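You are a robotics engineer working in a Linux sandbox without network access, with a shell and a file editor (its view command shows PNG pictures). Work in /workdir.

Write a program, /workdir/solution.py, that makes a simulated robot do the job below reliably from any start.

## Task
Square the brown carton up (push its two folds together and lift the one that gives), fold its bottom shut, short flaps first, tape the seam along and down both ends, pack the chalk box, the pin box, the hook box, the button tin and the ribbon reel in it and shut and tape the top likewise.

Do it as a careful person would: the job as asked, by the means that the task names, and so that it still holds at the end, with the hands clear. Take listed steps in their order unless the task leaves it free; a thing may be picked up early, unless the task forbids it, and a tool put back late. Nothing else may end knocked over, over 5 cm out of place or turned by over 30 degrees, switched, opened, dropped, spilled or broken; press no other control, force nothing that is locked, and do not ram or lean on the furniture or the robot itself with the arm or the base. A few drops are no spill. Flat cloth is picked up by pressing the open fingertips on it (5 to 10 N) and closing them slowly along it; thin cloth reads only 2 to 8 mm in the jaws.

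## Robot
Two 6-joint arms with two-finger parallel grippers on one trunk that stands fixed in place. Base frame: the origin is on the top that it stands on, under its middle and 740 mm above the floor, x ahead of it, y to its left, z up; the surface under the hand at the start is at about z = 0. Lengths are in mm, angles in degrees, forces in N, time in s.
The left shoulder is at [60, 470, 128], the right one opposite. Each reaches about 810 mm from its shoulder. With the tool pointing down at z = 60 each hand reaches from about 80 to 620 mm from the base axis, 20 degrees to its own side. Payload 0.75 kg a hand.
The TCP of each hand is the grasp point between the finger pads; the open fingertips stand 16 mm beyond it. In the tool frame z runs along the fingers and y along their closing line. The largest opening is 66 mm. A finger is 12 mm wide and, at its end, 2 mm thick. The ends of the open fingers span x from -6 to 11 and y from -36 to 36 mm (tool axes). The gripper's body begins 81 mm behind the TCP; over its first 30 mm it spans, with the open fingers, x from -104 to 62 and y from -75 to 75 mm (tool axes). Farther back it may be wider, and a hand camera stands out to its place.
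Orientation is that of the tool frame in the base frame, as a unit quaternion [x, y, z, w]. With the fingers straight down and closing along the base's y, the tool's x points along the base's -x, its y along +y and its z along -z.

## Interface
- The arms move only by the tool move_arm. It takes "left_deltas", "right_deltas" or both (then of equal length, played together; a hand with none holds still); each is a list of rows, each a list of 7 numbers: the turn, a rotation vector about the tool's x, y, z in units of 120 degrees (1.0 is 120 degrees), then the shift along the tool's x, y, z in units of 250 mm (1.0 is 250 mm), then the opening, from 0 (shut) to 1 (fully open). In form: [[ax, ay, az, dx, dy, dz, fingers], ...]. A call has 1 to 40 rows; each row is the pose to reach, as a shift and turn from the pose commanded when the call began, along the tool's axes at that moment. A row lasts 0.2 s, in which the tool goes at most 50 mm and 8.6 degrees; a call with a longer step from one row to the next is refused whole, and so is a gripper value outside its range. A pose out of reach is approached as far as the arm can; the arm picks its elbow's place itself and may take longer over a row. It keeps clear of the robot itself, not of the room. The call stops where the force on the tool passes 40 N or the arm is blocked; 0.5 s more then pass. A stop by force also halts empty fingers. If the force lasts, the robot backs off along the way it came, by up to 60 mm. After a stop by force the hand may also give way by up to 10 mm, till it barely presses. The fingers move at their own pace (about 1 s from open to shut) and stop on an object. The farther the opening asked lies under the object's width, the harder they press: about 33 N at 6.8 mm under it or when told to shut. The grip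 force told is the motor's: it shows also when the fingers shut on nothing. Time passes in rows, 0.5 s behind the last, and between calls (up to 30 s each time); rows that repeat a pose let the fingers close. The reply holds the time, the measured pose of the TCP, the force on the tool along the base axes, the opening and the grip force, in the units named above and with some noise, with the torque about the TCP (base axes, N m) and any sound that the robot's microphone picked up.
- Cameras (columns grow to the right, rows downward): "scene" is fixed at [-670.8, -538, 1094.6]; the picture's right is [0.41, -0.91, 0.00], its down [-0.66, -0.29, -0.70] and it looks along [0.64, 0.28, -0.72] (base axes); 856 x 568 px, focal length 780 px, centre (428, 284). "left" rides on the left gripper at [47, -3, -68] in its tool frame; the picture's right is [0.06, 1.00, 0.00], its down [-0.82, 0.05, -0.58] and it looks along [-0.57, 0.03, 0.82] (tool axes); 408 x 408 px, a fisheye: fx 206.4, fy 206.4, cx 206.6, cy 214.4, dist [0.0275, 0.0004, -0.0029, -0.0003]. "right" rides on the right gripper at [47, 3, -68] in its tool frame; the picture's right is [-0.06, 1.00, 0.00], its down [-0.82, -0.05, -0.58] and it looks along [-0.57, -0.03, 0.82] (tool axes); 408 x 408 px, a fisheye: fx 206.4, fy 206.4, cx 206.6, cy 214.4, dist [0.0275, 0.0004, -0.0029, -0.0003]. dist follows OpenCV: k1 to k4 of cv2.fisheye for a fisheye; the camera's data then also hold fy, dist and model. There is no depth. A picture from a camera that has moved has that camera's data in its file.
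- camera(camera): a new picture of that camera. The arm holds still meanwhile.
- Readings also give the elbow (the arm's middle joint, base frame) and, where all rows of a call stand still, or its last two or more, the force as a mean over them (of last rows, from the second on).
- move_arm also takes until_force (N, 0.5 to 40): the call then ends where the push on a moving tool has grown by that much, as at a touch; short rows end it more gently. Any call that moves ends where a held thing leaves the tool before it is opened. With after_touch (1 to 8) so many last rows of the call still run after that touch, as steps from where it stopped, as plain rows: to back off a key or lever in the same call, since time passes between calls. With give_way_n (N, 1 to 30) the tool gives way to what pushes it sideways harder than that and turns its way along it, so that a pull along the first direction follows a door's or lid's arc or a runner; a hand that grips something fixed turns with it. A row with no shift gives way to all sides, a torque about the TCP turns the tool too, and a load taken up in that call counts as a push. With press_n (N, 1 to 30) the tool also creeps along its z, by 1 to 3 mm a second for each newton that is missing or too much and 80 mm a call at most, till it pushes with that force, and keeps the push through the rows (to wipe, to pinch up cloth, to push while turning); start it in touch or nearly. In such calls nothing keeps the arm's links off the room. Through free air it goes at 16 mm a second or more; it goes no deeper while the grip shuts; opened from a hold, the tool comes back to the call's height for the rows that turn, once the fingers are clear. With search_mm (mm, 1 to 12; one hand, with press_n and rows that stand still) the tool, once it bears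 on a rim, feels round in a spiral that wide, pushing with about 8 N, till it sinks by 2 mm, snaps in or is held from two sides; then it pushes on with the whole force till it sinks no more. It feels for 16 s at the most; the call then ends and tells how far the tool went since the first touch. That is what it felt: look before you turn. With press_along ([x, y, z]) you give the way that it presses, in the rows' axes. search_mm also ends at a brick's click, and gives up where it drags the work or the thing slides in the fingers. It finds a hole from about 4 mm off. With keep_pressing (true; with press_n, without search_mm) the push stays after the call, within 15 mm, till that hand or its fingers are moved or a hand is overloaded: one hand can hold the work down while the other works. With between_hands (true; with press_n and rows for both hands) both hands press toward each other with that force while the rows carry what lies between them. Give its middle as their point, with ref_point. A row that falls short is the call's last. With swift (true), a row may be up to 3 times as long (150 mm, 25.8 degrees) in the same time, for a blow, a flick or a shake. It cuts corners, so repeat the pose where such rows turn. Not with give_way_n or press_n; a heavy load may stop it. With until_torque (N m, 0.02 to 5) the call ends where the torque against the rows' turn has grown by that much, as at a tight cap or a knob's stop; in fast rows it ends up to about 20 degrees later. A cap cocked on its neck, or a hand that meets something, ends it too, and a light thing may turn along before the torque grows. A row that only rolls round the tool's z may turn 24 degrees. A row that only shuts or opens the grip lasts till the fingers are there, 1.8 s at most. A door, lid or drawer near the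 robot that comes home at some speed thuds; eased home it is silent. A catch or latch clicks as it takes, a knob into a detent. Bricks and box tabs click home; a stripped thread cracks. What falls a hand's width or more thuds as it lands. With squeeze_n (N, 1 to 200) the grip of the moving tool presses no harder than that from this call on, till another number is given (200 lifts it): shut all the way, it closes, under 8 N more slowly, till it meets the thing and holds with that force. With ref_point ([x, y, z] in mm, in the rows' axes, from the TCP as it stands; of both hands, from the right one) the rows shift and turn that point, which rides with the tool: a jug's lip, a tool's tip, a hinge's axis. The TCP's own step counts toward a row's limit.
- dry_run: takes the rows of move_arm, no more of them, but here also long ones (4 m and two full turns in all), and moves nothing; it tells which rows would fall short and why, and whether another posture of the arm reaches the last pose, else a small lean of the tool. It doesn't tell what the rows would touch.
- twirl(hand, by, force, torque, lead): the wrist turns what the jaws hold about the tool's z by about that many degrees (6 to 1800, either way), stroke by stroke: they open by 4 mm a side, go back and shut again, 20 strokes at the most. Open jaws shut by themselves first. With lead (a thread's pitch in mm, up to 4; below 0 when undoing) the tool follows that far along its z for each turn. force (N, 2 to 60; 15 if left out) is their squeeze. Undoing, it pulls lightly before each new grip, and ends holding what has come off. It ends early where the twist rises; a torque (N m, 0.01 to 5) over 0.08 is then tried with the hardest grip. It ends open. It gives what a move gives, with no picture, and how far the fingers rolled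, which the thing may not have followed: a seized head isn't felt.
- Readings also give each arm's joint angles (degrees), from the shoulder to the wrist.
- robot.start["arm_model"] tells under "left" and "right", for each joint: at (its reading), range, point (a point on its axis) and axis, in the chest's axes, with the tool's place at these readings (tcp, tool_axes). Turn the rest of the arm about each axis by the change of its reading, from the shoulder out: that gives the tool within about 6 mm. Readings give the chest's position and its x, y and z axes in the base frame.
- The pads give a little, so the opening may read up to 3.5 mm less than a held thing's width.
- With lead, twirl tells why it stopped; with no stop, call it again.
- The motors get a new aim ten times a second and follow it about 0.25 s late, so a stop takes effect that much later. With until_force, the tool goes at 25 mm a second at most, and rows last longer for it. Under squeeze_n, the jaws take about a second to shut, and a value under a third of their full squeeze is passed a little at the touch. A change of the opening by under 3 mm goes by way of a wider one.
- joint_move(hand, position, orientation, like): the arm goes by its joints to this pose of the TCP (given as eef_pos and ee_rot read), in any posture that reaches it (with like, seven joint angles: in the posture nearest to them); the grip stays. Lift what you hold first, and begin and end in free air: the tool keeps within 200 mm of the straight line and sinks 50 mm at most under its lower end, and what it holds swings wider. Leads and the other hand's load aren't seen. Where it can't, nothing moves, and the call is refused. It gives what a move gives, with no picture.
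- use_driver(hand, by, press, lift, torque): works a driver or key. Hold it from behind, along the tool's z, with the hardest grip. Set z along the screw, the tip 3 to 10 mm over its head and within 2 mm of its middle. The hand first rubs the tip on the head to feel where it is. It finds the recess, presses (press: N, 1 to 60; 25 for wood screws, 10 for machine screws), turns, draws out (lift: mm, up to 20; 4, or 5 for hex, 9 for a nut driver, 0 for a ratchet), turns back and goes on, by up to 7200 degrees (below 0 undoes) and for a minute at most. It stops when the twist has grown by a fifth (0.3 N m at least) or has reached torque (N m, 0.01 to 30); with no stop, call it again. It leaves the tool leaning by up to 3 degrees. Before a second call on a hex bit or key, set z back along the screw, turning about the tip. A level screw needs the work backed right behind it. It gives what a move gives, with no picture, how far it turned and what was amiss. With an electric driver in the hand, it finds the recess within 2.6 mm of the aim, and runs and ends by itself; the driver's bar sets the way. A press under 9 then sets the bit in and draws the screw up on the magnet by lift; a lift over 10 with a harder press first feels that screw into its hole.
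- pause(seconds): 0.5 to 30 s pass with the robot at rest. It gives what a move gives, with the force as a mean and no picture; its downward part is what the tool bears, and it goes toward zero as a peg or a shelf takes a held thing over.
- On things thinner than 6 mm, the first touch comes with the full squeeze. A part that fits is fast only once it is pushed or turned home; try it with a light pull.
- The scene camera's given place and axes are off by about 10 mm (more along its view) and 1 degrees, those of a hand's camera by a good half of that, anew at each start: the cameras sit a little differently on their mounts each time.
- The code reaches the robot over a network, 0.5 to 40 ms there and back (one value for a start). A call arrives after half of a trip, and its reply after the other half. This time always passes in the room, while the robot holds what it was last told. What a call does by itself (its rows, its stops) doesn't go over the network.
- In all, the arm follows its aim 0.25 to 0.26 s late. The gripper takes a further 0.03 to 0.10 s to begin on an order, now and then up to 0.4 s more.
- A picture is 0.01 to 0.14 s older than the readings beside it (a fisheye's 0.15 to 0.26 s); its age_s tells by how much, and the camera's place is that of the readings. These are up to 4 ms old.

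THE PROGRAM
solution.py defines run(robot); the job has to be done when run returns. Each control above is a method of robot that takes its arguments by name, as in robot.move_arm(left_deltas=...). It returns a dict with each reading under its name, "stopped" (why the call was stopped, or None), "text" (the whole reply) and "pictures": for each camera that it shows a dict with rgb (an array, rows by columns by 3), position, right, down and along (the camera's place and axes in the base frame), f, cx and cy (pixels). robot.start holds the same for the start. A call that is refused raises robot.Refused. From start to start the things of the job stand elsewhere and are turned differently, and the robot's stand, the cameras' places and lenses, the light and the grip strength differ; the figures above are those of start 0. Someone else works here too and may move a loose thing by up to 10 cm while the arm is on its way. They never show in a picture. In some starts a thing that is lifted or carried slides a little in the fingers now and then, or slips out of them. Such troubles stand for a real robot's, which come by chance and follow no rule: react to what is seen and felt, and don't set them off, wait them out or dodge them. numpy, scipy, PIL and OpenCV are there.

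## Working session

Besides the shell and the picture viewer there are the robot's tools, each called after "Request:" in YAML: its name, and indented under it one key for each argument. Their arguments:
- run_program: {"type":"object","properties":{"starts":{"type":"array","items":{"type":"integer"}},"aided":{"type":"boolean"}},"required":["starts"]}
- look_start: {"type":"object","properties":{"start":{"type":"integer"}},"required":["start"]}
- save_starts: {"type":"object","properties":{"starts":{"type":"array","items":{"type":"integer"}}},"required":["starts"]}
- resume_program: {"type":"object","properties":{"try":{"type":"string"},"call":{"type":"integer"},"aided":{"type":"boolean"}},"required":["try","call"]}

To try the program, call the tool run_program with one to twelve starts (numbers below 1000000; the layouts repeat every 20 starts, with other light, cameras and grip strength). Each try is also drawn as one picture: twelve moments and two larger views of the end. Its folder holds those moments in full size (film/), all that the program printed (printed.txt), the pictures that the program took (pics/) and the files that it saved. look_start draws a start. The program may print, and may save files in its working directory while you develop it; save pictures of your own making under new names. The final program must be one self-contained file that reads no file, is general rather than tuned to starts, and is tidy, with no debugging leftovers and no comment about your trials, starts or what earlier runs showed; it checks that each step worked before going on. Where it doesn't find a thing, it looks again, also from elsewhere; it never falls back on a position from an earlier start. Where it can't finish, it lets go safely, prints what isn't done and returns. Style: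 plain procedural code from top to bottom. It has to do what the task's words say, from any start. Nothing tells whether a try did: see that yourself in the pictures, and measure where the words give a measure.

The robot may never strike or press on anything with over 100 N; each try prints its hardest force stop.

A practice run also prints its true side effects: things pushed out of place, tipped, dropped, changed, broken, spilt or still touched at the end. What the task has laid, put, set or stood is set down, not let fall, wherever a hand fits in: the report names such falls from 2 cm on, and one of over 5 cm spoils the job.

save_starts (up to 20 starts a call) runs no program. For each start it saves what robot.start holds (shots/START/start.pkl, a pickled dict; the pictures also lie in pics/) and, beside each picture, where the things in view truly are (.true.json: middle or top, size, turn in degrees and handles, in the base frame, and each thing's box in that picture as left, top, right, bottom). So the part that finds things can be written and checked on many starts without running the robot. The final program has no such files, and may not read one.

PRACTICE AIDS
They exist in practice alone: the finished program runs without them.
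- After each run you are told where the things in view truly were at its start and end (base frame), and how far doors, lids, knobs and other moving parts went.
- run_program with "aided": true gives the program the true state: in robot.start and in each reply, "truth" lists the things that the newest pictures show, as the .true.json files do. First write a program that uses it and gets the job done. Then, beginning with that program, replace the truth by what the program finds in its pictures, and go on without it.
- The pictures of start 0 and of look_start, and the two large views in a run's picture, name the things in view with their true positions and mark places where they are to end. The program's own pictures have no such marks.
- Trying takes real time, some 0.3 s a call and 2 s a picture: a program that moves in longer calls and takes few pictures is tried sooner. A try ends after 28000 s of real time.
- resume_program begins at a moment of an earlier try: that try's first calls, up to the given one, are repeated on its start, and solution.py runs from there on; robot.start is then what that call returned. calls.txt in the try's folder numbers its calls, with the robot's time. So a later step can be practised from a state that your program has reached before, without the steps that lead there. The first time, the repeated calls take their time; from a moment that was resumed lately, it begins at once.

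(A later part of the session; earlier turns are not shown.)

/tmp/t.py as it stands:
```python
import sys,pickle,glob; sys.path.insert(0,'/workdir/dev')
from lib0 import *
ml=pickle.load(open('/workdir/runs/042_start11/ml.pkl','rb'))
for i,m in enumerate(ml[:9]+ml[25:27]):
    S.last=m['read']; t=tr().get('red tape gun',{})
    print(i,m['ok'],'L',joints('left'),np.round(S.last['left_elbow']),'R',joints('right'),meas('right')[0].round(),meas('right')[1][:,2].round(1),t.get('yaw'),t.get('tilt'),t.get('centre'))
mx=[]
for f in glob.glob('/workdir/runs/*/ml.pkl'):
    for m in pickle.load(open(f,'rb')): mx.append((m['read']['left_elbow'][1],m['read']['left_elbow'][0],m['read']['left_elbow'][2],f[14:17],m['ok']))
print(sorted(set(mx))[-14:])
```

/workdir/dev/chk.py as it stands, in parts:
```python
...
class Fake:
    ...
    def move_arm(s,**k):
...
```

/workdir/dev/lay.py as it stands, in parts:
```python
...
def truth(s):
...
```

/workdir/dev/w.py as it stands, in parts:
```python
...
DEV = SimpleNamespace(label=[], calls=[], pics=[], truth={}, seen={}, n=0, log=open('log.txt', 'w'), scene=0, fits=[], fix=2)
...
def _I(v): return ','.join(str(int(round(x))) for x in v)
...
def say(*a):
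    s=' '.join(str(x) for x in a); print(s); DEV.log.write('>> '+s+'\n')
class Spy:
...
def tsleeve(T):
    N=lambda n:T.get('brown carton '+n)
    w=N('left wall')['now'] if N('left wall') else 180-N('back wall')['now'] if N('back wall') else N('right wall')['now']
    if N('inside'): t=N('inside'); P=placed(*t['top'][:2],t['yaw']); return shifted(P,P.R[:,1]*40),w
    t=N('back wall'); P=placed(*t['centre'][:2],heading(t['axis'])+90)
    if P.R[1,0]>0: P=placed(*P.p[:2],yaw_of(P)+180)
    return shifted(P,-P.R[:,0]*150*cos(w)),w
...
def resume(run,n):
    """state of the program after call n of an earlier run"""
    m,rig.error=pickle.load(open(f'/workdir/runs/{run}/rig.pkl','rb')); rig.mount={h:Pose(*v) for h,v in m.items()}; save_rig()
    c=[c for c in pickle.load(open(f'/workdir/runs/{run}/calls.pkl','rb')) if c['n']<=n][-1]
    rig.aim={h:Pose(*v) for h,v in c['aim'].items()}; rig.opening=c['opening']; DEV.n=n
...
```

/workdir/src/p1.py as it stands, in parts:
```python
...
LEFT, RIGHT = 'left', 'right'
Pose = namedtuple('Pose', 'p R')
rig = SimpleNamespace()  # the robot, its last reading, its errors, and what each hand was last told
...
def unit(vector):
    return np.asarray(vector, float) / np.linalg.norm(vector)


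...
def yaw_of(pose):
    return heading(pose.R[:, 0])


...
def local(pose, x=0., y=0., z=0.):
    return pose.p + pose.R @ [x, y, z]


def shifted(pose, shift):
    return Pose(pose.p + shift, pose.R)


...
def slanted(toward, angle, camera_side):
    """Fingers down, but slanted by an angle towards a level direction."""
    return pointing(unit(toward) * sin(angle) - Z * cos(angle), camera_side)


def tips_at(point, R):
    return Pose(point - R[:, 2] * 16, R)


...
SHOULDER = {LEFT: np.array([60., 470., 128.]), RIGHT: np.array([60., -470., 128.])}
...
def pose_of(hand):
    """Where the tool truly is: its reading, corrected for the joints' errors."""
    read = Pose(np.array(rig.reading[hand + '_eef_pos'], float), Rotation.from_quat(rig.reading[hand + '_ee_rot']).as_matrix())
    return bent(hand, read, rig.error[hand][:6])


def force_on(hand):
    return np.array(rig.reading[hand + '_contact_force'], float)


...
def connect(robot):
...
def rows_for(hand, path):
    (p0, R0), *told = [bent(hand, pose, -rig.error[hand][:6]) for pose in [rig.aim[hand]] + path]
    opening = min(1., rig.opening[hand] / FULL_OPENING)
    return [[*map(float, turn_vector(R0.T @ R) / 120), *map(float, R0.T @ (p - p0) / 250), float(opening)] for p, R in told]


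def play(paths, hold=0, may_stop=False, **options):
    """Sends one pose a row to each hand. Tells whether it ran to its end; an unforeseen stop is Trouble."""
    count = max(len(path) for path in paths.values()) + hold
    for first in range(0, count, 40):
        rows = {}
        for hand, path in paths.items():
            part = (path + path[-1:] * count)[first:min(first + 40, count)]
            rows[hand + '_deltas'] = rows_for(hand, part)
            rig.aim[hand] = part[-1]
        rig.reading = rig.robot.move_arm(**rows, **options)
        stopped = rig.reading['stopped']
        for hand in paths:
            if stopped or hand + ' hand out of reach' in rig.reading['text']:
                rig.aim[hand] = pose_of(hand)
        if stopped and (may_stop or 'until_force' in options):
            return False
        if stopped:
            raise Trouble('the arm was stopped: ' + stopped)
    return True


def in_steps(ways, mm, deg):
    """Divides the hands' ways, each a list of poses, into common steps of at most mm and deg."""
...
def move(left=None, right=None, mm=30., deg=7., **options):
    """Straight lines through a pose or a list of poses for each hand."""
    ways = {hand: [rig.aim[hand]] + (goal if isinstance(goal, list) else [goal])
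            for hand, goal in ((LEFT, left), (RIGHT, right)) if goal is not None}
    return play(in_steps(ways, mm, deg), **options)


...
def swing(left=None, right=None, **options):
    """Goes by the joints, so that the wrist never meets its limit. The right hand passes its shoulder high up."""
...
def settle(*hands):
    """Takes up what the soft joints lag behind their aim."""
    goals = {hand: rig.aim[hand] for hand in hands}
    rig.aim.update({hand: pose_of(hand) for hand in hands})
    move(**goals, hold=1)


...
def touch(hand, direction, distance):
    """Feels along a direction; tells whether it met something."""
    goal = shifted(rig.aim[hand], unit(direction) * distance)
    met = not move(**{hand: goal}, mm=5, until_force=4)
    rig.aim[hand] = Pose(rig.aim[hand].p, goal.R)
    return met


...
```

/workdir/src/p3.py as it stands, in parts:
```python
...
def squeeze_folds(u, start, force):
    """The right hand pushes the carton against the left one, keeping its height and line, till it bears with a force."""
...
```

```bash
cd /workdir && cat dev/w.py && cat dev/mk.sh dev/l.sh && cat dev/v.py && ls dev runs | head -150
```

```text
# ================================================================ DEV WRAPPER
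import pickle, traceback
DEV = SimpleNamespace(label=[], calls=[], pics=[], truth={}, seen={}, n=0, log=open('log.txt', 'w'), scene=0, fits=[], fix=2)
_STD=('time_s','left_eef','left_ee_','left_con','left_ft','left_wid','left_grip','left_joint','left_elb','right_eef','right_ee_','right_con','right_ft','right_wid','right_grip','right_joint','right_elb','chest','left_mean','right_mean','stops so far','stopped in','left joints','right joints')
MP={'brown carton':('centre',(0,0,-77)),'brown carton back wall':('centre',(0,0,77)),'brown carton left wall':('centre',(-112,0,0)),'brown carton right wall':('centre',(112,0,0))}
for _e,_s in (('top',1),('bottom',-1)):
    for _n,_p in (('front',(0,45.5,-77)),('back',(0,45.5,77)),('left',(-112,41.5,0)),('right',(112,41.5,0))): MP[f'brown carton {_n} {_e} flap']=('pivot',(_p[0],_p[1]*_s,_p[2]))
def _I(v): return ','.join(str(int(round(x))) for x in v)
def cpose(T):
    A=[];B=[]
    for n,(k,p) in MP.items():
        if n in T and k in T[n]: A.append(p); B.append(T[n][k])
    A=np.array(A,float);B=np.array(B,float); R=Rotation.align_vectors(B-B.mean(0),A-A.mean(0))[0].as_matrix()
    return B.mean(0)-R@A.mean(0),R
def cstate(T):
    s=' '.join(f"{n[13]}{n.split()[-2][0].upper() if 'flap' in n else 'W'}={t['now']:.0f}" for n,t in sorted(T.items()) if 'now' in t and n[13:] not in('back wall','right wall') and abs(t['now'])>3 or n=='brown carton left wall')
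    w=T.get('brown carton left wall',{}).get('now',0)
    try:
        if abs(w-90)<12:
            c,R=cpose(T); s=f"c {_I(c)} yaw {wrapped(heading(R[:,0]),180):.0f} v {_I(R[:,1]*100)} "+s
        elif 'brown carton inside' in T:
            t=T['brown carton inside']; s=f"in {_I(t['top'])} yaw {t['yaw']} "+s
    except Exception: pass
    return s
def say(*a):
    s=' '.join(str(x) for x in a); print(s); DEV.log.write('>> '+s+'\n')
class Spy:
    def __init__(s, robot): s.r=robot; s.start=robot.start; s.Refused=robot.Refused
    def __getattr__(s, name):
        fn=getattr(s.r,name)
        def w(**k):
            r=fn(**k); DEV.n+=1; T={t['name']:t for t in r.get('truth',[])}; lab='/'.join(DEV.label)
            if name=='dry_run': DEV.log.write(f"{DEV.n} {lab} dry {r['text'][:200]}\n"); return r
            DEV.truth=T
            if name=='camera':
                DEV.seen.update(T); DEV.pics.append(dict(n=DEV.n,label=lab,cam=k['camera'],pic=r['pictures'][k['camera']],truth=T,read={a:b for a,b in rig.reading.items() if a not in('pictures','truth','text')}))
                DEV.log.write(f"{DEV.n} {lab} cam {k['camera']} {cstate(T)}\n")
                return r
            e=' // '.join(l for l in r['text'].split('\n') if not l.startswith(_STD))
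            hs=''
            for h in (LEFT,RIGHT):
                if h+'_deltas' in k or name=='pause':
                    p=bent(h,Pose(np.array(r[h+'_eef_pos']),Rotation.from_quat(r[h+'_ee_rot']).as_matrix()),rig.error[h][:6]).p; hs+=f" {h[0]} {_I(p)} e {_I(p-rig.aim[h].p)} F {_I(r[h+'_contact_force'])} w{r[h+'_width']:.0f} |"
            if 'slide_board' in lab and 'trimmings board' in T: hs+=f" B {_I(T['trimmings board']['centre'][:2])} {T['trimmings board']['yaw']:.0f}"
            DEV.log.write(f"{DEV.n} {DEV.label[-1] if DEV.label else ''} t{r['time_s']:.0f}{hs} {cstate(T)} {'STOP '+r['stopped'][:60] if r['stopped'] else ''} {e[:160]}\n"); DEV.log.flush()
            if (r['stopped'] and 'until_force' not in k) or 'reach' in e or 'leant' in e or 'thud' in e: print(f'  !{DEV.n}',lab,r['stopped'],e[:150])
            DEV.calls.append(dict(n=DEV.n,label=lab,aim={h:tuple(v) for h,v in rig.aim.items()},opening=dict(rig.opening),read={a:b for a,b in r.items() if a!='pictures'}))
            return r
        return w
def scene(tag=''):
    """a scene picture, which also makes the truth list full"""
    if DEV.scene: DEV.label.append('scene'+tag); rig.robot.camera(camera='scene'); DEV.label.pop()
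def tsleeve(T):
    N=lambda n:T.get('brown carton '+n)
    w=N('left wall')['now'] if N('left wall') else 180-N('back wall')['now'] if N('back wall') else N('right wall')['now']
    if N('inside'): t=N('inside'); P=placed(*t['top'][:2],t['yaw']); return shifted(P,P.R[:,1]*40),w
    t=N('back wall'); P=placed(*t['centre'][:2],heading(t['axis'])+90)
    if P.R[1,0]>0: P=placed(*P.p[:2],yaw_of(P)+180)
    return shifted(P,-P.R[:,0]*150*cos(w)),w
def tcarton(T):
    c,R=cpose(T); P=alike(placed(c[0],c[1],heading(R[:,0])),WORK); end='bottom' if c[2]>90 else 'top'
    ang={}
    for n in('front','back','left','right'):
        t=T.get(f'brown carton {n} {end} flap'); loc=P.R.T@R@np.array(MP[f'brown carton {n} top flap'][1])*[1,1,0]
        key=('left' if loc[1]>0 else 'right') if n in('front','back') else ('far' if loc[0]>0 else 'near')
        ang[key]=t['now'] if t else np.nan
    return P,np.array([ang[k] for k in('left','right','far','near')])
def tthing(T,name):
    if name=='board': t=T['trimmings board']; return placed(*t['centre'][:2],t['yaw'])
    if name=='tape gun': t=T['red tape gun']; return placed(*t['handles'][0][:2],t['yaw'])
    t=T[name]; return shifted(placed(*t['centre'][:2],t['yaw']),Z*round(t['foot_top_z'][0]/12)*12)
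def gun_now(T,b):
    t=T['red tape gun']; H=np.array(t['handles'][0]); e=unit(np.array(t['centre'])-H); y=unit(np.cross(-b,e)); k=np.arctan2(17,94)
    Xg=e*np.cos(k)-y*np.sin(k); Yg=e*np.sin(k)+y*np.cos(k); return H+236*Xg-34*Yg,Xg
#ENDHELP
def seen_now(n):
    T=dict(DEV.truth)
    for e in DEV.pics[-n:]: T.update(e['truth'])
    return T
def note(*a): DEV.log.write('>> '+' '.join(str(x) for x in a)+'\n')
def _err(P,Q,rnd=False): return np.r_[(P.p-Q.p)[:2],0 if rnd else wrapped(yaw_of(P)-yaw_of(Q),180)]
_see=see
def see(name,take,fit,near,sure=True):
    n0=len(DEV.pics); DEV.fits.append(dict(name=name,n0=n0,near=tuple(near),sure=sure,label='/'.join(DEV.label)))
    try: f,views=_see(name,take,fit,near,sure)
    except Trouble:
        if not DEV.fix or not rig.robot.start.get('truth'): raise
        say('  NOT SEEN',name); f,views=Fit(Pose(near.p+X*999,near.R),np.zeros(5),0),take(near,0)
    DEV.fits[-1].update(n1=len(DEV.pics),nv=len(views),fit=(tuple(f.pose),f.values,f.match))
    try:
        T=seen_now(len(views)); tv=[]
        if name!='carton': P=tthing(T,name)
        elif 'see_sleeve' in DEV.label: P,w=tsleeve(T); tv=[w]
        else: P,ang=tcarton(T); tv=np.r_[T.get('brown carton left wall',{'now':90})['now']-90,ang]
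        e=_err(f.pose,P,name in ITEMS and ITEMS[name].round); bad=np.linalg.norm(e[:2])>(18 if name=='tape gun' else 11) or abs(e[2])>5
        (say if bad else note)(f"  {DEV.n} see {name} err {_I(e)} m{f.match:.2f} pics {len(DEV.pics)-n0} val {_I(f.values)} true {' '.join(f'{x:.0f}' for x in tv)}"+' BAD'*int(bad))
        if bad and DEV.fix: f=Fit(P if name=='tape gun' or 'see_sleeve' in DEV.label else alike(P,near),np.nan_to_num(tv),1)
    except Exception as x: note('  no truth',name,f'm{f.match:.2f}',repr(x))
    return f,views
_fit_item=fit_item
def fit_item(views,name,near,reach):
    f=_fit_item(views,name,near,reach)
    try:
        P=tthing(seen_now(len(views)),name); e=_err(f.pose,P,ITEMS[name].round); bad=(np.linalg.norm(e[:2])>9 or abs(e[2])>6)
        (say if bad and f.match>0.5 else note)(f"  {DEV.n} item {name} err {_I(e)} m{f.match:.2f}"+' BAD'*int(bad))
    except Exception: pass
    return f
_see_grip=see_grip
def see_grip(box,middle,grip):
    g=_see_grip(box,middle,grip)
    try:
        a,b=box.R[:,0],box.R[:,1]; P,Xg=gun_now(seen_now(2),b); p,R=pose_of(RIGHT)
        Rg=turn(b,-np.degrees(np.arcsin(Xg@a)))@np.column_stack([-Z,a,-b]); t=Pose(R.T@(P-p),R.T@Rg)
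        say('  grip true',_I(t.p),_I(turn_vector(grip.R.T@t.R)),'seen',_I(g.p),_I(turn_vector(grip.R.T@g.R)))
        if DEV.fix>1: return t
    except Exception as x: note('no grip truth',repr(x))
    return g
_calibrate=calibrate
def calibrate():
    _calibrate(); note('cal',*[np.round(e,1).tolist() for e in rig.error.values()]); save_rig()
def save_rig(): pickle.dump(({h:tuple(m) for h,m in rig.mount.items()},rig.error),open('rig.pkl','wb'))
def resume(run,n):
    """state of the program after call n of an earlier run"""
    m,rig.error=pickle.load(open(f'/workdir/runs/{run}/rig.pkl','rb')); rig.mount={h:Pose(*v) for h,v in m.items()}; save_rig()
    c=[c for c in pickle.load(open(f'/workdir/runs/{run}/calls.pkl','rb')) if c['n']<=n][-1]
    rig.aim={h:Pose(*v) for h,v in c['aim'].items()}; rig.opening=c['opening']; DEV.n=n
def _wrap(name,loud):
    fn=globals()[name]
    def w(*a,**k):
        DEV.label.append(name+(':'+a[0].split()[0] if a and isinstance(a[0],str) and a[0] in ITEMS else '')); n0=DEV.n
        try: r=fn(*a,**k)
        finally: lab=DEV.label.pop()
        if loud>1: scene(lab)
        if loud: say(f"{n0+1}-{DEV.n} {lab} t{rig.reading['time_s']:.0f}",cstate(DEV.truth))
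        return r
    globals()[name]=w
for _n in 'calibrate drag slide see_goods see_sleeve see_carton see_gun see_grip see_item squeeze_folds bring_sleeve slide_board take_gun put_gun pick'.split():
    if _n in globals(): _wrap(_n,0)
for _n in 'open_sleeve overbend push_past_pole stand_on_top fold_short_flaps spread_long_flaps fold_long_flaps hold_long_flaps tape_seam turn_over clear_carton place'.split():
    if _n in globals(): _wrap(_n,2)
_run=run
def run(robot):
    try:
        if 'trial' in globals(): connect(Spy(robot)); trial()
        else: _run(Spy(robot))
    except BaseException: say(traceback.format_exc()[-900:])
    finally:
        pickle.dump(DEV.pics,open('pics.pkl','wb')); pickle.dump(DEV.fits,open('fits.pkl','wb')); pickle.dump(DEV.calls,open('calls.pkl','wb')); DEV.log.close()
#!/bin/bash
# usage: dev/mk.sh [trial file]
cd /workdir; cat src/p1.py src/p2.py src/p3.py dev/w.py $1 > solution.py; python3 -m py_compile solution.py && echo built
#!/bin/bash
# l.sh run first last [width]
awk -v a=$2 -v b=$3 '($1>=a && $1<=b) || ($1==">>" && p){print} {if($1!=">>")p=($1>=a&&$1<=b)}' runs/$1/log.txt | sed 's/STOP stopped in row.*hand): the force on the tool/STOP/; s/ yaw / y/; s/\.0 / /g' | grep -v ' cam ' | cut -c1-${4:-170}
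"""offline helpers for perception"""
import sys,pickle,glob,cv2,numpy as np,time,os
sys.path.insert(0,'/workdir/dev')
import chk
g=chk.load('src/p1.py','src/p2.py','src/p3.py'); globals().update(g)
w=open('/workdir/dev/w.py').read(); exec(w[w.index("MP={"):w.index("def cstate")]); exec(w[w.index("def tsleeve"):w.index("#ENDHELP")])
def load(run):
    """pictures of a run; sets rig.mount and rig.error"""
    E=pickle.load(open(f'/workdir/runs/{run}/pics.pkl','rb')); f=f'/workdir/runs/{run}/rig.pkl'
    if os.path.exists(f):
        m,rig.error=pickle.load(open(f,'rb')); rig.mount={h:Pose(*v) for h,v in m.items()}
    else:
        rig.error={h:np.zeros(12) for h in SHOULDER}; rig.mount={}
        for e in E[:2]:
            h=e['cam']; rig.reading=e['read']; t=pose_of(h); c=camera_pose(e['pic']); rig.mount[h]=Pose(t.R.T@(c.p-t.p),t.R.T@c.R)
    return E
def V(e): return corrected(view_of(e['pic'],e['cam']),rig.error[e['cam']])
def draw(e,view,faces,im=None,col=(0,255,0),k=2):
    if im is None: im=cv2.resize(e['pic']['rgb'][:,:,::-1],None,fx=k,fy=k,interpolation=cv2.INTER_CUBIC)
    if len(faces):
        p,a,vis,sil=rims_from(view.p,faces)
        for u,s in zip(project(view,p[vis]),sil[vis]): cv2.circle(im,tuple(((u+0.5)*k).astype(int)),1,col if s else (255,0,255),-1)
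    return im
def sheet(ims,cols,out='/tmp/s.png',crop=None):
    if crop: ims=[i[crop[0]:crop[1],crop[2]:crop[3]] for i in ims]
    ims=ims+[ims[0]*0]*(-len(ims)%cols); cv2.imwrite(out,np.vstack([np.hstack(ims[i:i+cols]) for i in range(0,len(ims),cols)]))
def I(v): return ' '.join(f'{x:5.1f}' for x in v)
def runs(pat): return sorted(f.split('/')[-2] for f in glob.glob(f'/workdir/runs/{pat}/pics.pkl'))
dev:
a.png
c1.py
c2.py
cal.py
cal2.py
cal3.py
cam.py
chk.py
col.py
e1.py
e10.py
e11.py
e12.py
e13.py
e14.py
e15.py
e16.py
e17.py
e18.py
e19.py
e2.py
e20.py
e21.py
e22.py
e23.py
e24.py
e25.py
e26.py
e27.py
e3.py
e4.py
e5.py
e6.py
e7.py
e8.py
e9.py
f1.py
f2.py
f3.py
f4.py
fake.py
guns.txt
hh.py
l.sh
lay.py
layouts.png
lib0.py
lib1.py
m0.png
m1.png
m2.png
m3.png
mk.sh
mont.py
p2_look.py
p2_old.py
q.py
rel.py
sheet.py
src_v1
t.py
t1.py
v.py
w.py

runs:
002_start1
003_start0
004_start0
005_start1
005_start10
005_start11
005_start12
005_start13
005_start14
005_start16
005_start18
005_start4
005_start7
005_start8
005_start9
006_start8
007_start8
008_start8
009_start11
010_start11
011_start11
012_start11
013_start11
014_start9
015_start9
016_start9
017_start9
018_start9
019_start9
020_start9
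021_start11
022_start11
023_start11
024_start11
025_start11
026_start11
027_start11
028_start11
029_start11
030_start11
031_start11
032_start11
033_start11
034_start11
035_start11
036_start11
037_start11
038_start11
039_start11
040_start11
041_start11
042_start11
043_start11
044_start11
045_start0
045_start11
045_start7
046_start0
046_start7
047_start0
047_start7
048_start0
048_start7
049_start0
049_start7
050_start7
051_start7
052_start7
053_start7
054_start7
055_start0
055_start7
056_start0
056_start23
056_start32
056_start38
056_start45
056_start7
057_start0
057_start11
057_start5
057_start7
```

```bash
cd /workdir && cat dev/c1.py dev/chk.py && cat dev/t.py
```

```text
import sys; sys.path.insert(0,'/workdir/dev')
import chk,numpy as np,inspect
from lay import truth,R2
def setup(s,**over):
    g=chk.load('src/p1.py','src/p2.py','src/p3.py'); g.update(over); f=chk.Fake(); f.force={'left':[0,0,14],'right':[0,0,12]}; g['connect'](f); Pose=g['Pose']; placed=g['placed']; Z=g['Z']
    f.dry_run=lambda **k:{'text':''}
    T=truth(s); W=type('W',(),{})()
    if 'trimmings board' in T: b=T['trimmings board']; W.board=placed(*b['centre'][:2],b['yaw'])
    else:
        yaw=T['chalk box']['yaw']; P=np.array([T[n]['centre'][:2] for n in g['ITEMS']])@R2(yaw); W.board=placed(*(R2(yaw)@((P.max(0)+P.min(0))/2)),yaw)
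    W.rel={n:Pose(W.board.R.T@(np.array(T[n]['centre'][:2]+[12])-W.board.p),W.board.R.T@g['turn'](Z,T[n]['yaw'])) for n in g['ITEMS']}
    t=T['brown carton inside']; W.sleeve=placed(*(np.array(t['top'][:2])+R2(t['yaw'])@[0,40]),t['yaw']); W.angle=2
    t=T.get('red tape gun',dict(handles=[[60,-680]],yaw=0)); W.gun=placed(*t['handles'][0][:2],t['yaw'])
    Fit=g['Fit']; g['look']=lambda h:None; g['arm_errors']=lambda v:(g['rig'].error,np.ones(2000,bool))
    g['fit_board']=lambda *a:Fit(W.board,[],1)
    g['fit_item']=lambda v,n,near,reach:Fit(Pose(W.board.p+W.board.R@W.rel[n].p,W.board.R@W.rel[n].R),[],1) if reach>20 else Fit(near,[],1)
    g['fit_sleeve']=lambda v,near,r,s,angles:Fit(near,[89],1) if angles[0]>50 else Fit(W.sleeve,[2],1)
    g['fit_carton']=lambda v,near,r,s,m,fl,*a:Fit(near,np.r_[0,fl],1); g['fit_gun']=lambda *a:Fit(W.gun,[],1)
    def wrap(name,after=None,before=None):
        fn=g[name]
        def w(*a,**k):
            old=f.label; f.label=name+(':'+a[0] if name in('pick','place') else '')+('^' if getattr(W,'top',0) and 'p' != name[0] else '')
            if before: before(*a)
            r=fn(*a,**k); f.label=old
            if after: after(*a)
            return r
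        g[name]=w
    def dragged(hand,spot,way,*_):
        if hand=='left': W.board=way[-1]; W.slides=getattr(W,'slides',0)+1
        elif spot[2]>30: W.gun=way[-1]
        else: W.sleeve=way[-1]
    wrap('slide',dragged); wrap('drag',lambda w,f_:setattr(W,'sleeve',g['SQUARING']) if len(w)==2 else 0); wrap('pick',lambda n,*a:W.rel.pop(n))
    ah=np.array([0.588,0,0.809]); Rg=np.column_stack([ah,[0,-1,0],np.cross(ah,[0,-1,0])])
    wrap('take_gun',lambda:f.extra.update(right=(chk.GUN-[50,0,0])@Rg.T)); wrap('put_gun',lambda *a:f.extra.clear())
    wrap('turn_over',lambda *a:setattr(W,'top',1))
    def sq(u,st,force):
        g['move'](right=g['shifted'](g['rig'].aim['right'],-u*32))
    g['squeeze_folds']=sq
    for n in 'calibrate see_goods see_sleeve see_carton see_gun open_sleeve overbend push_past_pole stand_on_top fold_short_flaps spread_long_flaps fold_long_flaps hold_long_flaps tape_seam clear_carton place'.split(): wrap(n)
    return g,f,W
if __name__=='__main__':
    g,f,W=setup(int(sys.argv[1]))
    try: g['run'](f)
    finally: chk.report(f,True); print(f.calls,f.rep()['time_s'],W.slides)
"""kinematic stand-in with obstacle clearances. use: import chk; g=chk.load(); chk.start(g); call steps; chk.report()"""
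import sys,pickle,numpy as np,runpy
sys.path.insert(0,'/workdir/dev')
from col import handpts,box,Rot,rot,unit,ik,LO,HI,shoulder,L3
from lay import truth
from scipy.spatial import cKDTree
LEAF=[(np.array(t['centre'][:2]),t['yaw']) for t in (truth(s)['carton leaflet'] for s in range(20))]
def leaf(P,which=(7,15,6,8,0)):
    P=P[(P[:,0]>250)&(P[:,1]<0)&(P[:,2]<320)]
    best=99
    if not len(P): return best
    for s in which:
        c,yaw=LEAF[s]; R=rot([0,0,1],yaw)[:2,:2]; q=(P[:,:2]-c)@R; z=P[:,2]
        d=np.stack([np.abs(q[:,0])-210,(np.abs(q[:,1])-96.5+0.364*z)*0.94,z-265],1)
        best=min(best,(np.linalg.norm(np.maximum(d,0),axis=1)+np.minimum(d.max(1),0)).min())
    return best
def seg(P,a,b):
    t=np.clip((P-a)@(b-a)/((b-a)@(b-a)),0,1); return np.linalg.norm(P-a-t[:,None]*(b-a),axis=1)
def pole(P):
    return min((seg(P,np.array([8,18,85.]),np.array([-150,18,570.]))-23).min(),np.hypot(np.maximum(r-48,0),np.maximum(P[:,2]-90,0)).min())
K=np.arange(0,6.28,0.8)
def tube(a,b,r):
    d=unit(b-a); e=unit(np.cross(d,[0.3,0.5,0.8])); f=np.cross(d,e)
    return (np.linspace(a,b,16)[:,None]+r*(np.outer(np.cos(K),e)+np.outer(np.sin(K),f))).reshape(-1,3)
def disc(c,r,z0,z1): return np.array([[c[0]+r*np.cos(k),c[1]+r*np.sin(k),z] for k in np.arange(0,6.28,0.2) for z in np.linspace(z0,z1,5)])
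GUN=np.vstack([box((-60,70),(-12,12),(-12,12)),disc((131,26.5),53,-25,25),disc((236,-34),11.5,-27,27),box((70,225),(-30,0),(-29,29))])
import functools
hp=functools.cache(handpts)
class Fake:
    class Refused(Exception): pass
    def __init__(s):
        D=np.diag([-1.,1,-1]); s.p={'left':(np.array([395.,470,225]),D),'right':(np.array([299.,-453,230]),D)}; s.g={'left':66,'right':66}
        s.force={'left':[0,0,0],'right':[0,0,0]}; s.extra={}; s.label=''; s.W={}; s.rows=0; s.calls=0; s.q={}; s.start=s.rep(); s.obst={}; s.fine=2
    def rep(s,stopped=None):
        r=dict(stopped=stopped,text='',time_s=s.rows*0.2+s.calls*0.5,pictures={c:dict(right=[1,0,0],down=[0,1,0],along=[0,0,1],position=[0,0,0]) for c in('scene','left','right')})
        for h,(p,R) in s.p.items():
            q=ik(h,p,R); q=np.zeros(6) if q is None else q
            r.update({h+'_eef_pos':list(p),h+'_ee_rot':list(Rot.from_matrix(R).as_quat()),h+'_width':s.g[h],h+'_contact_force':s.force[h],h+'_mean force':s.force[h],h+'_joint angles':list(q[:2])+[0]+list(q[2:])})
        return r
    def camera(s,camera): return s.rep()
    def pause(s,seconds): s.rows+=seconds*5; return s.rep()
    def note(s,k,v,h):
        w=s.W.setdefault(s.label,{})
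        if v<w.get(k,(999,))[0]: w[k]=(v,h[0],s.calls,np.round(s.p[h][0]).astype(int).tolist())
    def check(s,moved):
        A={}
        for h,(p,R) in s.p.items():
            H=hp(round(s.g[h]))
            if h in s.extra: H=np.vstack([H,s.extra[h]])
            H=p+H@R.T; q=ik(h,p,R); sg=-1 if h=='left' else 1
            span=np.linalg.norm(p-R[:,2]*L3-shoulder(h)); A[h]=H
            if h in moved: s.note('reach',600-span,h)
            if q is None: continue
            e=shoulder(h)+rot([0,0,1],sg*q[0])@rot([0,1,0],q[1])@[60,0,300]; A[h]=np.vstack([H,tube(e,p-R[:,2]*L3,32)])
            if h not in moved: continue
            m=np.minimum(q-LO,HI-q); s.note('q%d'%(1,2,4,5,6,7)[m.argmin()],m.min(),h); s.note('sing',q[4],h)
            if h in s.q and np.abs(q-s.q[h]).max()>60: s.note('JUMP',-np.abs(q-s.q[h]).max(),h)
            s.q[h]=q
            if h=='left': s.note('wall',80-300*np.sin(np.radians(-q[1]))*np.sin(np.radians(q[0])),h)
            s.note('pole',pole(A[h]),h); s.note('leaf',leaf(A[h]),h)
            b=shoulder(h); s.note('self',min(seg(H,b*[1,1,0],b).min()-70,seg(H,b,e).min()-40),h)
            for k,f in s.obst.items(): s.note(k,f(H,h),h)
        s.note('hh',cKDTree(A['left']).query(A['right'],distance_upper_bound=40)[0].min(),moved[0])
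    def move_arm(s,**k):
        s.calls+=1; p0=dict(s.p); moved=[h for h in s.p if h+'_deltas' in k]; n=len(k[moved[0]+'_deltas']); assert n<=40
        if 'until_force' in k: n=max(1,int(n*0.6))
        for i in range(n):
            s.rows+=1
            for h in moved:
                r=np.array(k[h+'_deltas'][i]); p,R=p0[h]; new=(p+R@r[3:6]*250,R@Rot.from_rotvec(np.radians(r[:3]*120)).as_matrix())
                assert np.linalg.norm(new[0]-s.p[h][0])<50 and np.degrees(Rot.from_matrix(new[1].T@s.p[h][1]).magnitude())<8.6,(s.label,h,i)
                s.p[h]=new; s.g[h]=r[6]*66
            if i%s.fine==0 or i==n-1: s.check(moved)
        return s.rep('as much as was asked' if 'until_force' in k else None)
LIM=dict(reach=12,wall=15,pole=20,leaf=15,self=15,hh=22,sing=15)
def report(f,full=False):
    for l,w in f.W.items():
        print(l,'; '.join(f"{k} {v[0]:.0f}"+(f" {v[1]}#{v[2]}{v[3]}" if full else v[1]) for k,v in w.items() if v[0]<LIM.get(k,10)))
    f.W={}
def load(*files):
    g={}; exec(compile(''.join(open('/workdir/'+f).read() for f in files),'prog','exec'),g); return g
SURVEY=[(15,0,70,0,105,0),(20,-10,75,25,100,45),(35,5,55,-20,115,-40),(50,-10,80,0,90,0),(45,15,50,20,120,70),(55,-5,70,-30,100,-70),
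 (35,-15,95,0,75,0),(30,-15,90,40,70,60),(55,-10,90,-40,65,-30),(60,10,60,10,112,-40),(40,10,60,0,120,140),(30,0,65,0,120,0),(5,5,60,35,110,20),(-10,-20,90,30,95,40),(-25,-20,85,0,110,-30),(0,-30,100,-20,90,-30)]
def trial():
    move(**{h:Pose(level(rig.aim[h].p)+Z*345,rig.aim[h].R) for h in SHOULDER})
    DEV.label.append('cal')
    for q in SURVEY:
        play({h:joint_path(h,rig.aim[h],pose_for(h,q)) for h in SHOULDER},hold=2)
        picture(LEFT); picture(RIGHT)
    DEV.label.pop()
    see_board(); see_sleeve(); 
    try: see_gun()
    except KeyError: pass
```

```bash
cd /workdir && dev/l.sh 057_start7 83 135 150; echo ======; grep -n "open_sleeve\|squeeze_folds" runs/057_start11/log.txt | cut -c1-150 | sed 's/^[0-9]*://' | tail -32
```

```text
>>   83 see carton err -3,0,-1 m0.65 pics 1 val 2 true 2
84 open_sleeve t129 l 234,89,113 e -4,5,1 F -2,2,0 w0 | r 28,-280,114 e -1,1,-2 F -1,2,0 w0 | in 148,-21,79 y-119 lW=2  
85 open_sleeve t130 l 236,82,43 e -1,-2,6 F 0,0,2 w0 | r 28,-280,42 e -1,2,1 F 0,0,1 w0 | in 148,-21,79 y-119 lW=2  
86 open_sleeve t131 l 235,85,35 e -3,1,-2 F -1,2,0 w0 | r 30,-283,40 e 1,-1,-1 F -1,1,0 w0 | in 148,-21,79 y-119 lW=2  
87 open_sleeve t133 l 236,84,13 e -2,0,21 F 1,-3,1 w0 | in 148,-21,79 y-119 lW=2 STOP changed  
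88 open_sleeve t135 r 29,-282,18 e 0,0,22 F 0,-3,9 w0 | in 148,-21,79 y-119 lW=2 STOP changed 
89 open_sleeve t136 l 236,83,13 e -1,-1,4 F -2,4,6 w0 | r 30,-283,19 e 1,-1,-2 F -1,1,-2 w0 | in 148,-21,79 y-119 lW=2  
90 open_sleeve t137 r 30,-284,20 e 1,-2,-1 F 0,0,-1 w0 | in 148,-21,79 y-119 lW=2  
91 squeeze_folds t138 l 236,83,13 e -1,-1,4 F -3,4,6 w0 | r 30,-276,23 e 0,0,1 F 0,-1,0 w0 | in 148,-21,79 y-119 lW=2  
92 squeeze_folds t139 l 236,83,13 e -1,-1,4 F -2,4,6 w0 | r 34,-273,22 e -1,-2,1 F 0,-2,1 w0 | in 148,-21,79 y-119 lW=2  
93 squeeze_folds t140 l 236,83,13 e -1,-1,4 F -3,5,6 w0 | r 37,-268,21 e -1,-2,1 F 0,-1,0 w0 | in 148,-21,79 y-119 lW=2  
94 squeeze_folds t141 l 236,83,13 e -1,-1,4 F -3,5,6 w0 | r 39,-263,22 e -2,-2,2 F 0,-1,1 w0 | in 149,-19,79 y-119 lW=2  
95 squeeze_folds t142 l 236,83,13 e -1,-1,4 F -2,5,6 w0 | r 43,-258,20 e -1,-3,1 F 0,-3,0 w0 | in 153,-14,80 y-119 lW=2  
96 squeeze_folds t143 l 236,83,13 e -1,-1,4 F -2,5,7 w0 | r 46,-252,21 e -1,-2,1 F 0,-2,0 w0 | in 157,-9,79 y-119 lW=2  
97 squeeze_folds t144 l 240,85,13 e 3,1,4 F 0,3,5 w0 | r 47,-249,20 e -3,-4,0 F -2,-5,0 w0 | in 158,-6,79 y-119 lW=2  
98 squeeze_folds t145 l 242,84,13 e 13,3,4 F 4,4,7 w0 | r 47,-247,20 e -6,-7,-1 F -4,-9,0 w0 | in 160,-5,81 y-119 lW=2  
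99 squeeze_folds t146 l 242,84,13 e 18,4,4 F 6,2,7 w0 | r 48,-248,19 e -7,-10,-3 F -4,-12,0 w0 | in 160,-5,80 y-119 lW=2  
100 squeeze_folds t146 l 242,84,13 e 18,5,4 F 6,6,7 w0 | r 49,-248,19 e -8,-13,-4 F -7,-15,0 w0 | in 160,-6,80 y-119 lW=2  
101 squeeze_folds t147 l 242,84,13 e 19,7,4 F 6,6,8 w0 | r 49,-248,20 e -9,-16,-5 F -7,-18,0 w0 | in 160,-5,81 y-119 lW=2  
102 squeeze_folds t148 l 242,85,13 e 20,8,4 F 5,10,9 w0 | r 48,-247,20 e -10,-18,-6 F -10,-20,0 w0 | in 160,-5,80 y-119 lW=2  
103 open_sleeve t149 l 242,85,13 e 20,8,4 F 4,12,10 w0 | r 48,-247,23 e -11,-18,-10 F -9,-15,-3 w0 | in 160,-4,81 y-119 lW=2  
104 open_sleeve t150 l 242,85,13 e 20,8,4 F 6,11,11 w0 | r 48,-247,30 e -11,-19,-11 F -9,-17,-2 w0 | in 160,-3,84 y-119 lW=2  
105 open_sleeve t151 l 242,85,13 e 18,7,4 F 4,10,10 w0 | r 48,-246,41 e -11,-18,-10 F -11,-19,-1 w0 | in 161,-1,86 y-119 lW=2  
106 open_sleeve t152 l 243,86,13 e 13,6,4 F 2,10,7 w0 | r 49,-243,61 e -11,-15,-9 F -9,-16,-1 w0 | in 164,5,92 y-120 lW=2  
107 open_sleeve t154 l 244,87,13 e 8,5,4 F 0,9,7 w0 | r 49,-237,83 e -12,-12,-8 F -8,-14,0 w0 | in 168,12,98 y-120 lW=2  
108 open_sleeve t155 l 246,90,13 e 10,8,4 F -1,18,13 w0 | r 47,-222,116 e -26,-18,-6 F -16,-30,7 w0 | in 172,25,106 y-122 lW=2  
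109 open_sleeve t156 l 250,92,13 e 14,10,4 F 2,0,0 w0 | r 46,-216,121 e -42,-39,-25 F 1,3,0 w0 | in 170,15,95 y-122 lW=2 STOP passed  
>> ngle, force), u)
======
90 open_sleeve t140 l 242,80,112 e -2,4,0 F -2,2,0 w0 | r 21,-282,114 e 0,-2,-2 F -1,2,1 w0 | in 144,-26,79 yaw -124.0 lW=2  
91 open_sleeve t141 l 245,74,42 e 2,-2,5 F 1,0,1 w0 | r 21,-281,43 e 0,-1,2 F 0,0,1 w0 | in 144,-26,79 yaw -124.0 lW=2  
92 open_sleeve t142 l 244,76,37 e 0,-1,0 F 0,-1,1 w0 | r 22,-282,39 e 0,-1,-2 F -2,-1,1 w0 | in 144,-26,79 yaw -124.0 lW=2  
93 open_sleeve t144 l 244,76,15 e 1,-1,23 F 0,0,3 w0 | in 144,-26,79 yaw -124.0 lW=2 STOP stopped in row 7 (left hand): the force on the tool chan
94 open_sleeve t146 r 20,-279,18 e -1,2,22 F -1,0,6 w0 | in 144,-26,79 yaw -124.0 lW=2 STOP stopped in row 7 (right hand): the force on the tool c
95 open_sleeve t147 l 245,75,15 e 1,-1,4 F 1,2,3 w0 | r 22,-281,19 e 1,0,-2 F 0,1,-2 w0 | in 144,-26,79 yaw -124.0 lW=2  
96 open_sleeve t148 r 22,-281,20 e 1,0,0 F -1,1,-2 w0 | in 144,-26,79 yaw -124.0 lW=2  
97 squeeze_folds t149 l 245,75,15 e 1,-1,4 F 1,0,3 w0 | r 24,-278,22 e 0,-3,1 F 0,-1,0 w0 | in 144,-26,79 yaw -124.0 lW=2  
98 squeeze_folds t150 l 245,75,15 e 1,-1,4 F 1,1,4 w0 | r 27,-273,21 e 0,-3,1 F -1,-1,0 w0 | in 144,-26,79 yaw -124.0 lW=2  
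99 squeeze_folds t151 l 245,75,15 e 1,-1,4 F 1,0,4 w0 | r 29,-268,21 e 0,-4,1 F 1,-1,0 w0 | in 144,-26,79 yaw -124.0 lW=2  
100 squeeze_folds t152 l 245,75,15 e 1,-1,4 F 1,0,4 w0 | r 32,-263,20 e 0,-4,0 F 0,-2,-1 w0 | in 147,-23,79 yaw -124.0 lW=2  
101 squeeze_folds t152 l 245,75,15 e 1,-1,4 F 0,1,4 w0 | r 36,-258,21 e 0,-4,0 F 0,-3,0 w0 | in 150,-18,79 yaw -124.0 lW=2  
102 squeeze_folds t154 l 245,75,15 e 1,-1,4 F 2,0,4 w0 | r 38,-253,20 e -1,-4,0 F 0,-3,1 w0 | in 154,-14,79 yaw -124.0 lW=2  
103 squeeze_folds t154 l 248,77,15 e 4,0,4 F 2,3,3 w0 | r 39,-250,20 e -3,-6,-1 F -2,-5,1 w0 | in 154,-10,79 yaw -124.0 lW=2  
104 squeeze_folds t155 l 250,76,15 e 13,3,4 F 3,5,8 w0 | r 39,-250,20 e -5,-8,-1 F -3,-8,2 w0 | in 155,-10,79 yaw -124.0 lW=2  
105 squeeze_folds t156 l 250,77,15 e 18,3,4 F 6,4,8 w0 | r 40,-249,20 e -6,-9,-2 F -5,-12,2 w0 | in 155,-10,79 yaw -124.0 lW=2  
106 squeeze_folds t157 l 250,77,15 e 20,6,4 F 5,8,9 w0 | r 41,-250,20 e -7,-12,-3 F -5,-13,0 w0 | in 155,-10,79 yaw -124.0 lW=2  
107 squeeze_folds t158 l 250,76,15 e 21,8,4 F 5,9,9 w0 | r 41,-249,19 e -8,-14,-5 F -7,-15,0 w0 | in 155,-10,80 yaw -124.0 lW=2  
108 squeeze_folds t158 l 250,76,15 e 22,9,4 F 6,10,11 w0 | r 41,-248,19 e -10,-17,-6 F -9,-17,-1 w0 | in 155,-9,80 yaw -124.0 lW=2  
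109 squeeze_folds t159 l 250,76,15 e 22,10,4 F 4,14,11 w0 | r 41,-249,20 e -11,-19,-6 F -10,-20,-1 w0 | in 155,-9,81 yaw -124.0 lW=2  
110 open_sleeve t160 l 250,76,15 e 22,10,4 F 4,14,12 w0 | r 42,-249,24 e -11,-20,-10 F -9,-15,-3 w0 | in 156,-9,82 yaw -124.0 lW=2  
111 open_sleeve t161 l 250,76,15 e 22,10,4 F 5,13,10 w0 | r 41,-248,31 e -12,-19,-10 F -10,-16,-2 w0 | in 156,-7,84 yaw -124.0 lW=2  
112 open_sleeve t162 l 250,76,15 e 20,9,4 F 5,11,10 w0 | r 41,-247,42 e -12,-18,-10 F -10,-16,-1 w0 | in 158,-5,87 yaw -124.0 lW=2  
113 open_sleeve t164 l 250,77,15 e 14,7,4 F 2,10,6 w0 | r 41,-244,60 e -12,-15,-10 F -10,-15,-1 w0 | in 160,-1,92 yaw -124.0 lW=2  
114 open_sleeve t165 l 252,79,15 e 8,5,4 F -1,10,7 w0 | r 44,-238,83 e -12,-13,-8 F -8,-13,0 w0 | in 165,6,98 yaw -124.0 lW=2  
115 open_sleeve t167 l 253,81,15 e 10,7,4 F 0,12,9 w0 | r 64,-211,121 e -4,-5,-2 F -1,-5,-1 w0 | in 159,-5,82 yaw -124.0 lW=43  
116 open_sleeve t168 l 253,80,15 e 10,7,4 F -1,10,8 w0 | r 81,-184,145 e -3,-4,-1 F -3,-4,0 w0 | in 157,-5,80 yaw -124.0 lW=60  
117 open_sleeve t170 l 253,80,15 e 10,7,4 F -2,12,10 w0 | r 101,-152,162 e -2,-4,1 F -2,-5,3 w0 | in 157,-6,81 yaw -124.0 lW=77  
118 open_sleeve t171 l 253,80,15 e 10,7,4 F -2,10,8 w0 | r 114,-132,167 e -2,-3,1 F 0,-4,1 w0 | c 186,-32,80 yaw 56 v 82,-57,0 lW=86  
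>> 90-118 open_sleeve t171 c 186,-32,80 yaw 56 v 82,-57,0 lW=86
```

```bash
cd /workdir && python3 - <<'E'
import re
s=open('src/p1.py').read()
old=s[s.index("    count = max(len(path) for path in paths.values()) + hold\n    for first"):s.index("        stopped = rig.reading['stopped']")]
new='''    count = max(len(path) for path in paths.values()) + hold
    paths = {hand: (path + path[-1:] * count)[:count] for hand, path in paths.items()}
    while all(paths.values()):
        lead_in = in_steps({hand: [rig.aim[hand], path[0]] for hand, path in paths.items()}, 45, 8)
        rows = {}
        for hand in paths:
            path = lead_in[hand] + paths[hand][1:]
            rows[hand + '_deltas'] = rows_for(hand, path[:40])
            rig.aim[hand], paths[hand] = path[:40][-1], path[40:]
        rig.reading = rig.robot.move_arm(**rows, **options)
'''
s=s.replace(old,new)
s=s.replace('''def force_on(hand):''','''def tips_of(hand):
    return local(pose_of(hand), z=16)


def force_on(hand):''')
open('src/p1.py','w').write(s)
E
cat > dev/t.py <<'E'
def wall(): return DEV.truth.get('brown carton left wall',{}).get('now',-1)
def attempt(sleeve,height,slant,turning):
    u, v = sleeve.R[:, 0], sleeve.R[:, 1]
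    left = tips_at(local(sleeve, -122, -12), slanted(u, 42, -v))
    right = tips_at(local(sleeve, 276, -12, 0), slanted(u, slant, u))
    rig.opening.update(left=0, right=0)
    move(left=shifted(left, Z * 25), right=shifted(right, Z * 25))
    settle(LEFT, RIGHT)
    touch(LEFT, -Z, 45); touch(RIGHT, -Z, 45)
    left = Pose(left.p + Z * (pose_of(LEFT).p[2] - 4 - left.p[2]), left.R)
    right = Pose(right.p + Z * (pose_of(RIGHT).p[2] + height - right.p[2]), right.R)
    move(left=left, right=right, hold=1)
    settle(RIGHT)
    idle=force_on(RIGHT)
    squeeze_folds(u, right, 24)
    out=[f'z{pose_of(RIGHT).p[2]-right.p[2]+height:.1f} w{wall():.0f}']; path=[]
    span0=np.linalg.norm(tips_of(RIGHT)-tips_of(LEFT))
    for k in range(12):
        line=tips_of(RIGHT)-tips_of(LEFT); along=unit(line); up=np.cross(along,v); tilt=np.degrees(np.arcsin(along[2]))
        push=(force_on(RIGHT)-idle)@along
        out.append(f'{tilt:.0f}/{push:.0f}N/{np.linalg.norm(line)-span0:.0f}')
        if wall()>4: out.append(f'OPEN {wall():.0f}'); break
        path.append(rig.aim[RIGHT])
        R=slanted(u,slant+turning*tilt,u); tip=local(rig.aim[RIGHT],z=16)+up*13-along*np.clip(26-push,-4,4)*0.7
        move(right=tips_at(tip,R),mm=7)
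    say('try',height,slant,turning,*out)
    if path: move(right=[shifted(p,u*10) for p in path[::-1]],mm=10)
    move(right=shifted(right,u*5),mm=10,hold=2)
    move(left=shifted(left,Z*30-u*10),right=shifted(right,Z*30+u*5),hold=2)
def trial():
    resume('057_start7',83)
    s,w=tsleeve({t['name']:t for t in rig.reading['truth']})
    u,v=s.R[:,0],s.R[:,1]
    rig.opening.update(left=0, right=0)
    swing(left=shifted(tips_at(local(s, -126, -12), slanted(u, 42, -v)),Z*100), right=shifted(tips_at(local(s, 283, -12, 0), slanted(-u, 4, u)),Z*100))
    for h,sl,t in ((3,-4,1),(3,8,1),(8.5,-4,0),(8.5,8,1),(6.5,-4,0),(10.5,-4,0),(3,18,0)):
        s,w=tsleeve(DEV.truth); say('sleeve',_I(s.p),round(yaw_of(s)),w)
        attempt(s,h,sl,t)
E
dev/mk.sh dev/t.py
```

```text
built
```

Request:
resume_program:
  try: "057_start7"
  call: 83
  aided: true

```text
start 7: the program ran to its end; ended at 124 s after 0 calls; force stops 0; side effects: pk goods was pushed out of place; picture: runs/058_start7/film.png
truly, at the start (base frame, mm): brown carton middle [68.0, -226.0, 2.0], turned -111.0 degrees; chalk box middle [256.0, 164.0, 26.0], turned -105.0 degrees; brown carton inside top [31.0, -212.0, 79.0], turned -111.0 degrees; pin box middle [125.0, 6.0, 23.0], turned -98.0 degrees; hook box middle [144.0, 104.0, 25.0], turned -102.0 degrees; button tin middle [220.0, -18.0, 26.0], turned -101.0 degrees; ribbon reel middle [240.0, 72.0, 26.0], turned -111.0 degrees; carton leaflet middle [402.0, -312.0, 133.0], turned -85.0 degrees; trimmings board middle [191.0, 83.0, 6.0], turned -101.0 degrees; brown carton left top flap middle [156.0, -221.0, 8.0], turned to 0.0 degrees (shut 90.0, open 0.0); brown carton left wall middle [81.0, -193.0, 8.0], turned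 to 2.0 degrees (shut 90.0, open 0.0); brown carton front top flap middle [147.0, -255.0, 2.0], turned to 0.0 degrees (shut 90.0, open 0.0); green t-shirt middle [583.0, 54.0, 29.0]; brown carton left bottom flap middle [6.0, -165.0, 8.0], turned to 0.0 degrees (shut 90.0, open 0.0); brown carton back top flap middle [94.0, -395.0, 11.0], turned to 0.0 degrees (shut 90.0, open 0.0); brown carton front bottom flap middle [-10.0, -196.0, 2.0], turned to 0.0 degrees (shut 90.0, open 0.0)
truly, at the end (base frame, mm): brown carton middle [183.0, -38.0, 2.0], turned -119.0 degrees; chalk box middle [214.0, 386.0, 26.0], turned -98.0 degrees; brown carton inside top [148.0, -19.0, 79.0], turned -119.0 degrees; pin box middle [103.0, 213.0, 23.0], turned -91.0 degrees; hook box middle [111.0, 313.0, 25.0], turned -95.0 degrees; button tin middle [200.0, 199.0, 26.0], turned -94.0 degrees; ribbon reel middle [209.0, 291.0, 26.0], turned -104.0 degrees; trimmings board middle [160.0, 297.0, 6.0], turned -94.0 degrees; brown carton left bottom flap middle [130.0, 31.0, 8.0], turned to 0.0 degrees (shut 90.0, open 0.0); brown carton left wall middle [200.0, -7.0, 8.0], turned to 2.0 degrees (shut 90.0, open 0.0); brown carton front bottom flap middle [109.0, 2.0, 2.0], turned to 0.0 degrees (shut 90.0, open 0.0); brown carton left top flap middle [270.0, -46.0, 8.0], turned to 0.0 degrees (shut 90.0, open 0.0); purple shorts middle [414.0, 334.0, 22.0]; brown carton back wall middle [111.0, -169.0, 11.0], turned to 178.0 degrees (shut 90.0, open 0.0); brown carton front top flap middle [256.0, -78.0, 2.0], turned to 0.2 degrees (shut 90.0, open 0.0); brown carton back bottom flap middle [37.0, -129.0, 11.0], turned to 0.0 degrees (shut 90.0, open 0.0)
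truly, parts that move: brown carton left top flap turns from 90 (shut) to 0 (open) degrees: 0 at the start, 0 to 0 on the way, 0 at the end; brown carton left wall turns from 90 (shut) to 0 (open) degrees: 2 at the start, 2 to 2 on the way, 2 at the end; brown carton front top flap turns from 90 (shut) to 0 (open) degrees: 0 at the start, 0 to 0.2 on the way, 0.2 at the end; brown carton left bottom flap turns from 90 (shut) to 0 (open) degrees: 0 at the start, 0 to 0 on the way, 0 at the end; brown carton back top flap turns from 90 (shut) to 0 (open) degrees: 0 at the start, 0 to 0.5 on the way, 0.5 at the end; brown carton front bottom flap turns from 90 (shut) to 0 (open) degrees: 0 at the start, 0 to 0 on the way, 0 at the end; brown carton back wall turns from 90 (shut) to 0 (open) degrees: 178 at the start, 178 to 178 on the way, 178 at the end; brown carton back bottom flap turns from 90 (shut) to 0 (open) degrees: 0 at the start, 0 to 0 on the way, 0 at the end
Traceback (most recent call last):
  File "solution.py", line 1488, in run
    if 'trial' in globals(): connect(Spy(robot)); trial()
                             ~~~~~~~^^^^^^^^^^^^
  File "solution.py", line 192, in connect
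    camera = camera_pose(robot.start['pictures'][hand])
                         ~~~~~~~~~~~~~~~~~~~~~~~^^^^^^
KeyError: 'left'
```

```bash
cd /workdir && python3 - <<'E'
s=open('dev/w.py').read()
s=s.replace("""        if 'trial' in globals(): connect(Spy(robot)); trial()""","""        if 'trial' in globals():
            spy=Spy(robot); spy.start=dict(robot.start); spy.start['pictures']={**{h:dict(right=X,down=Y,along=Z,position=Z) for h in SHOULDER},**robot.start.get('pictures',{})}
            connect(spy); DEV.truth={t['name']:t for t in robot.start.get('truth',[])}; trial()""")
open('dev/w.py','w').write(s)
E
dev/mk.sh dev/t.py
```

```text
built
```

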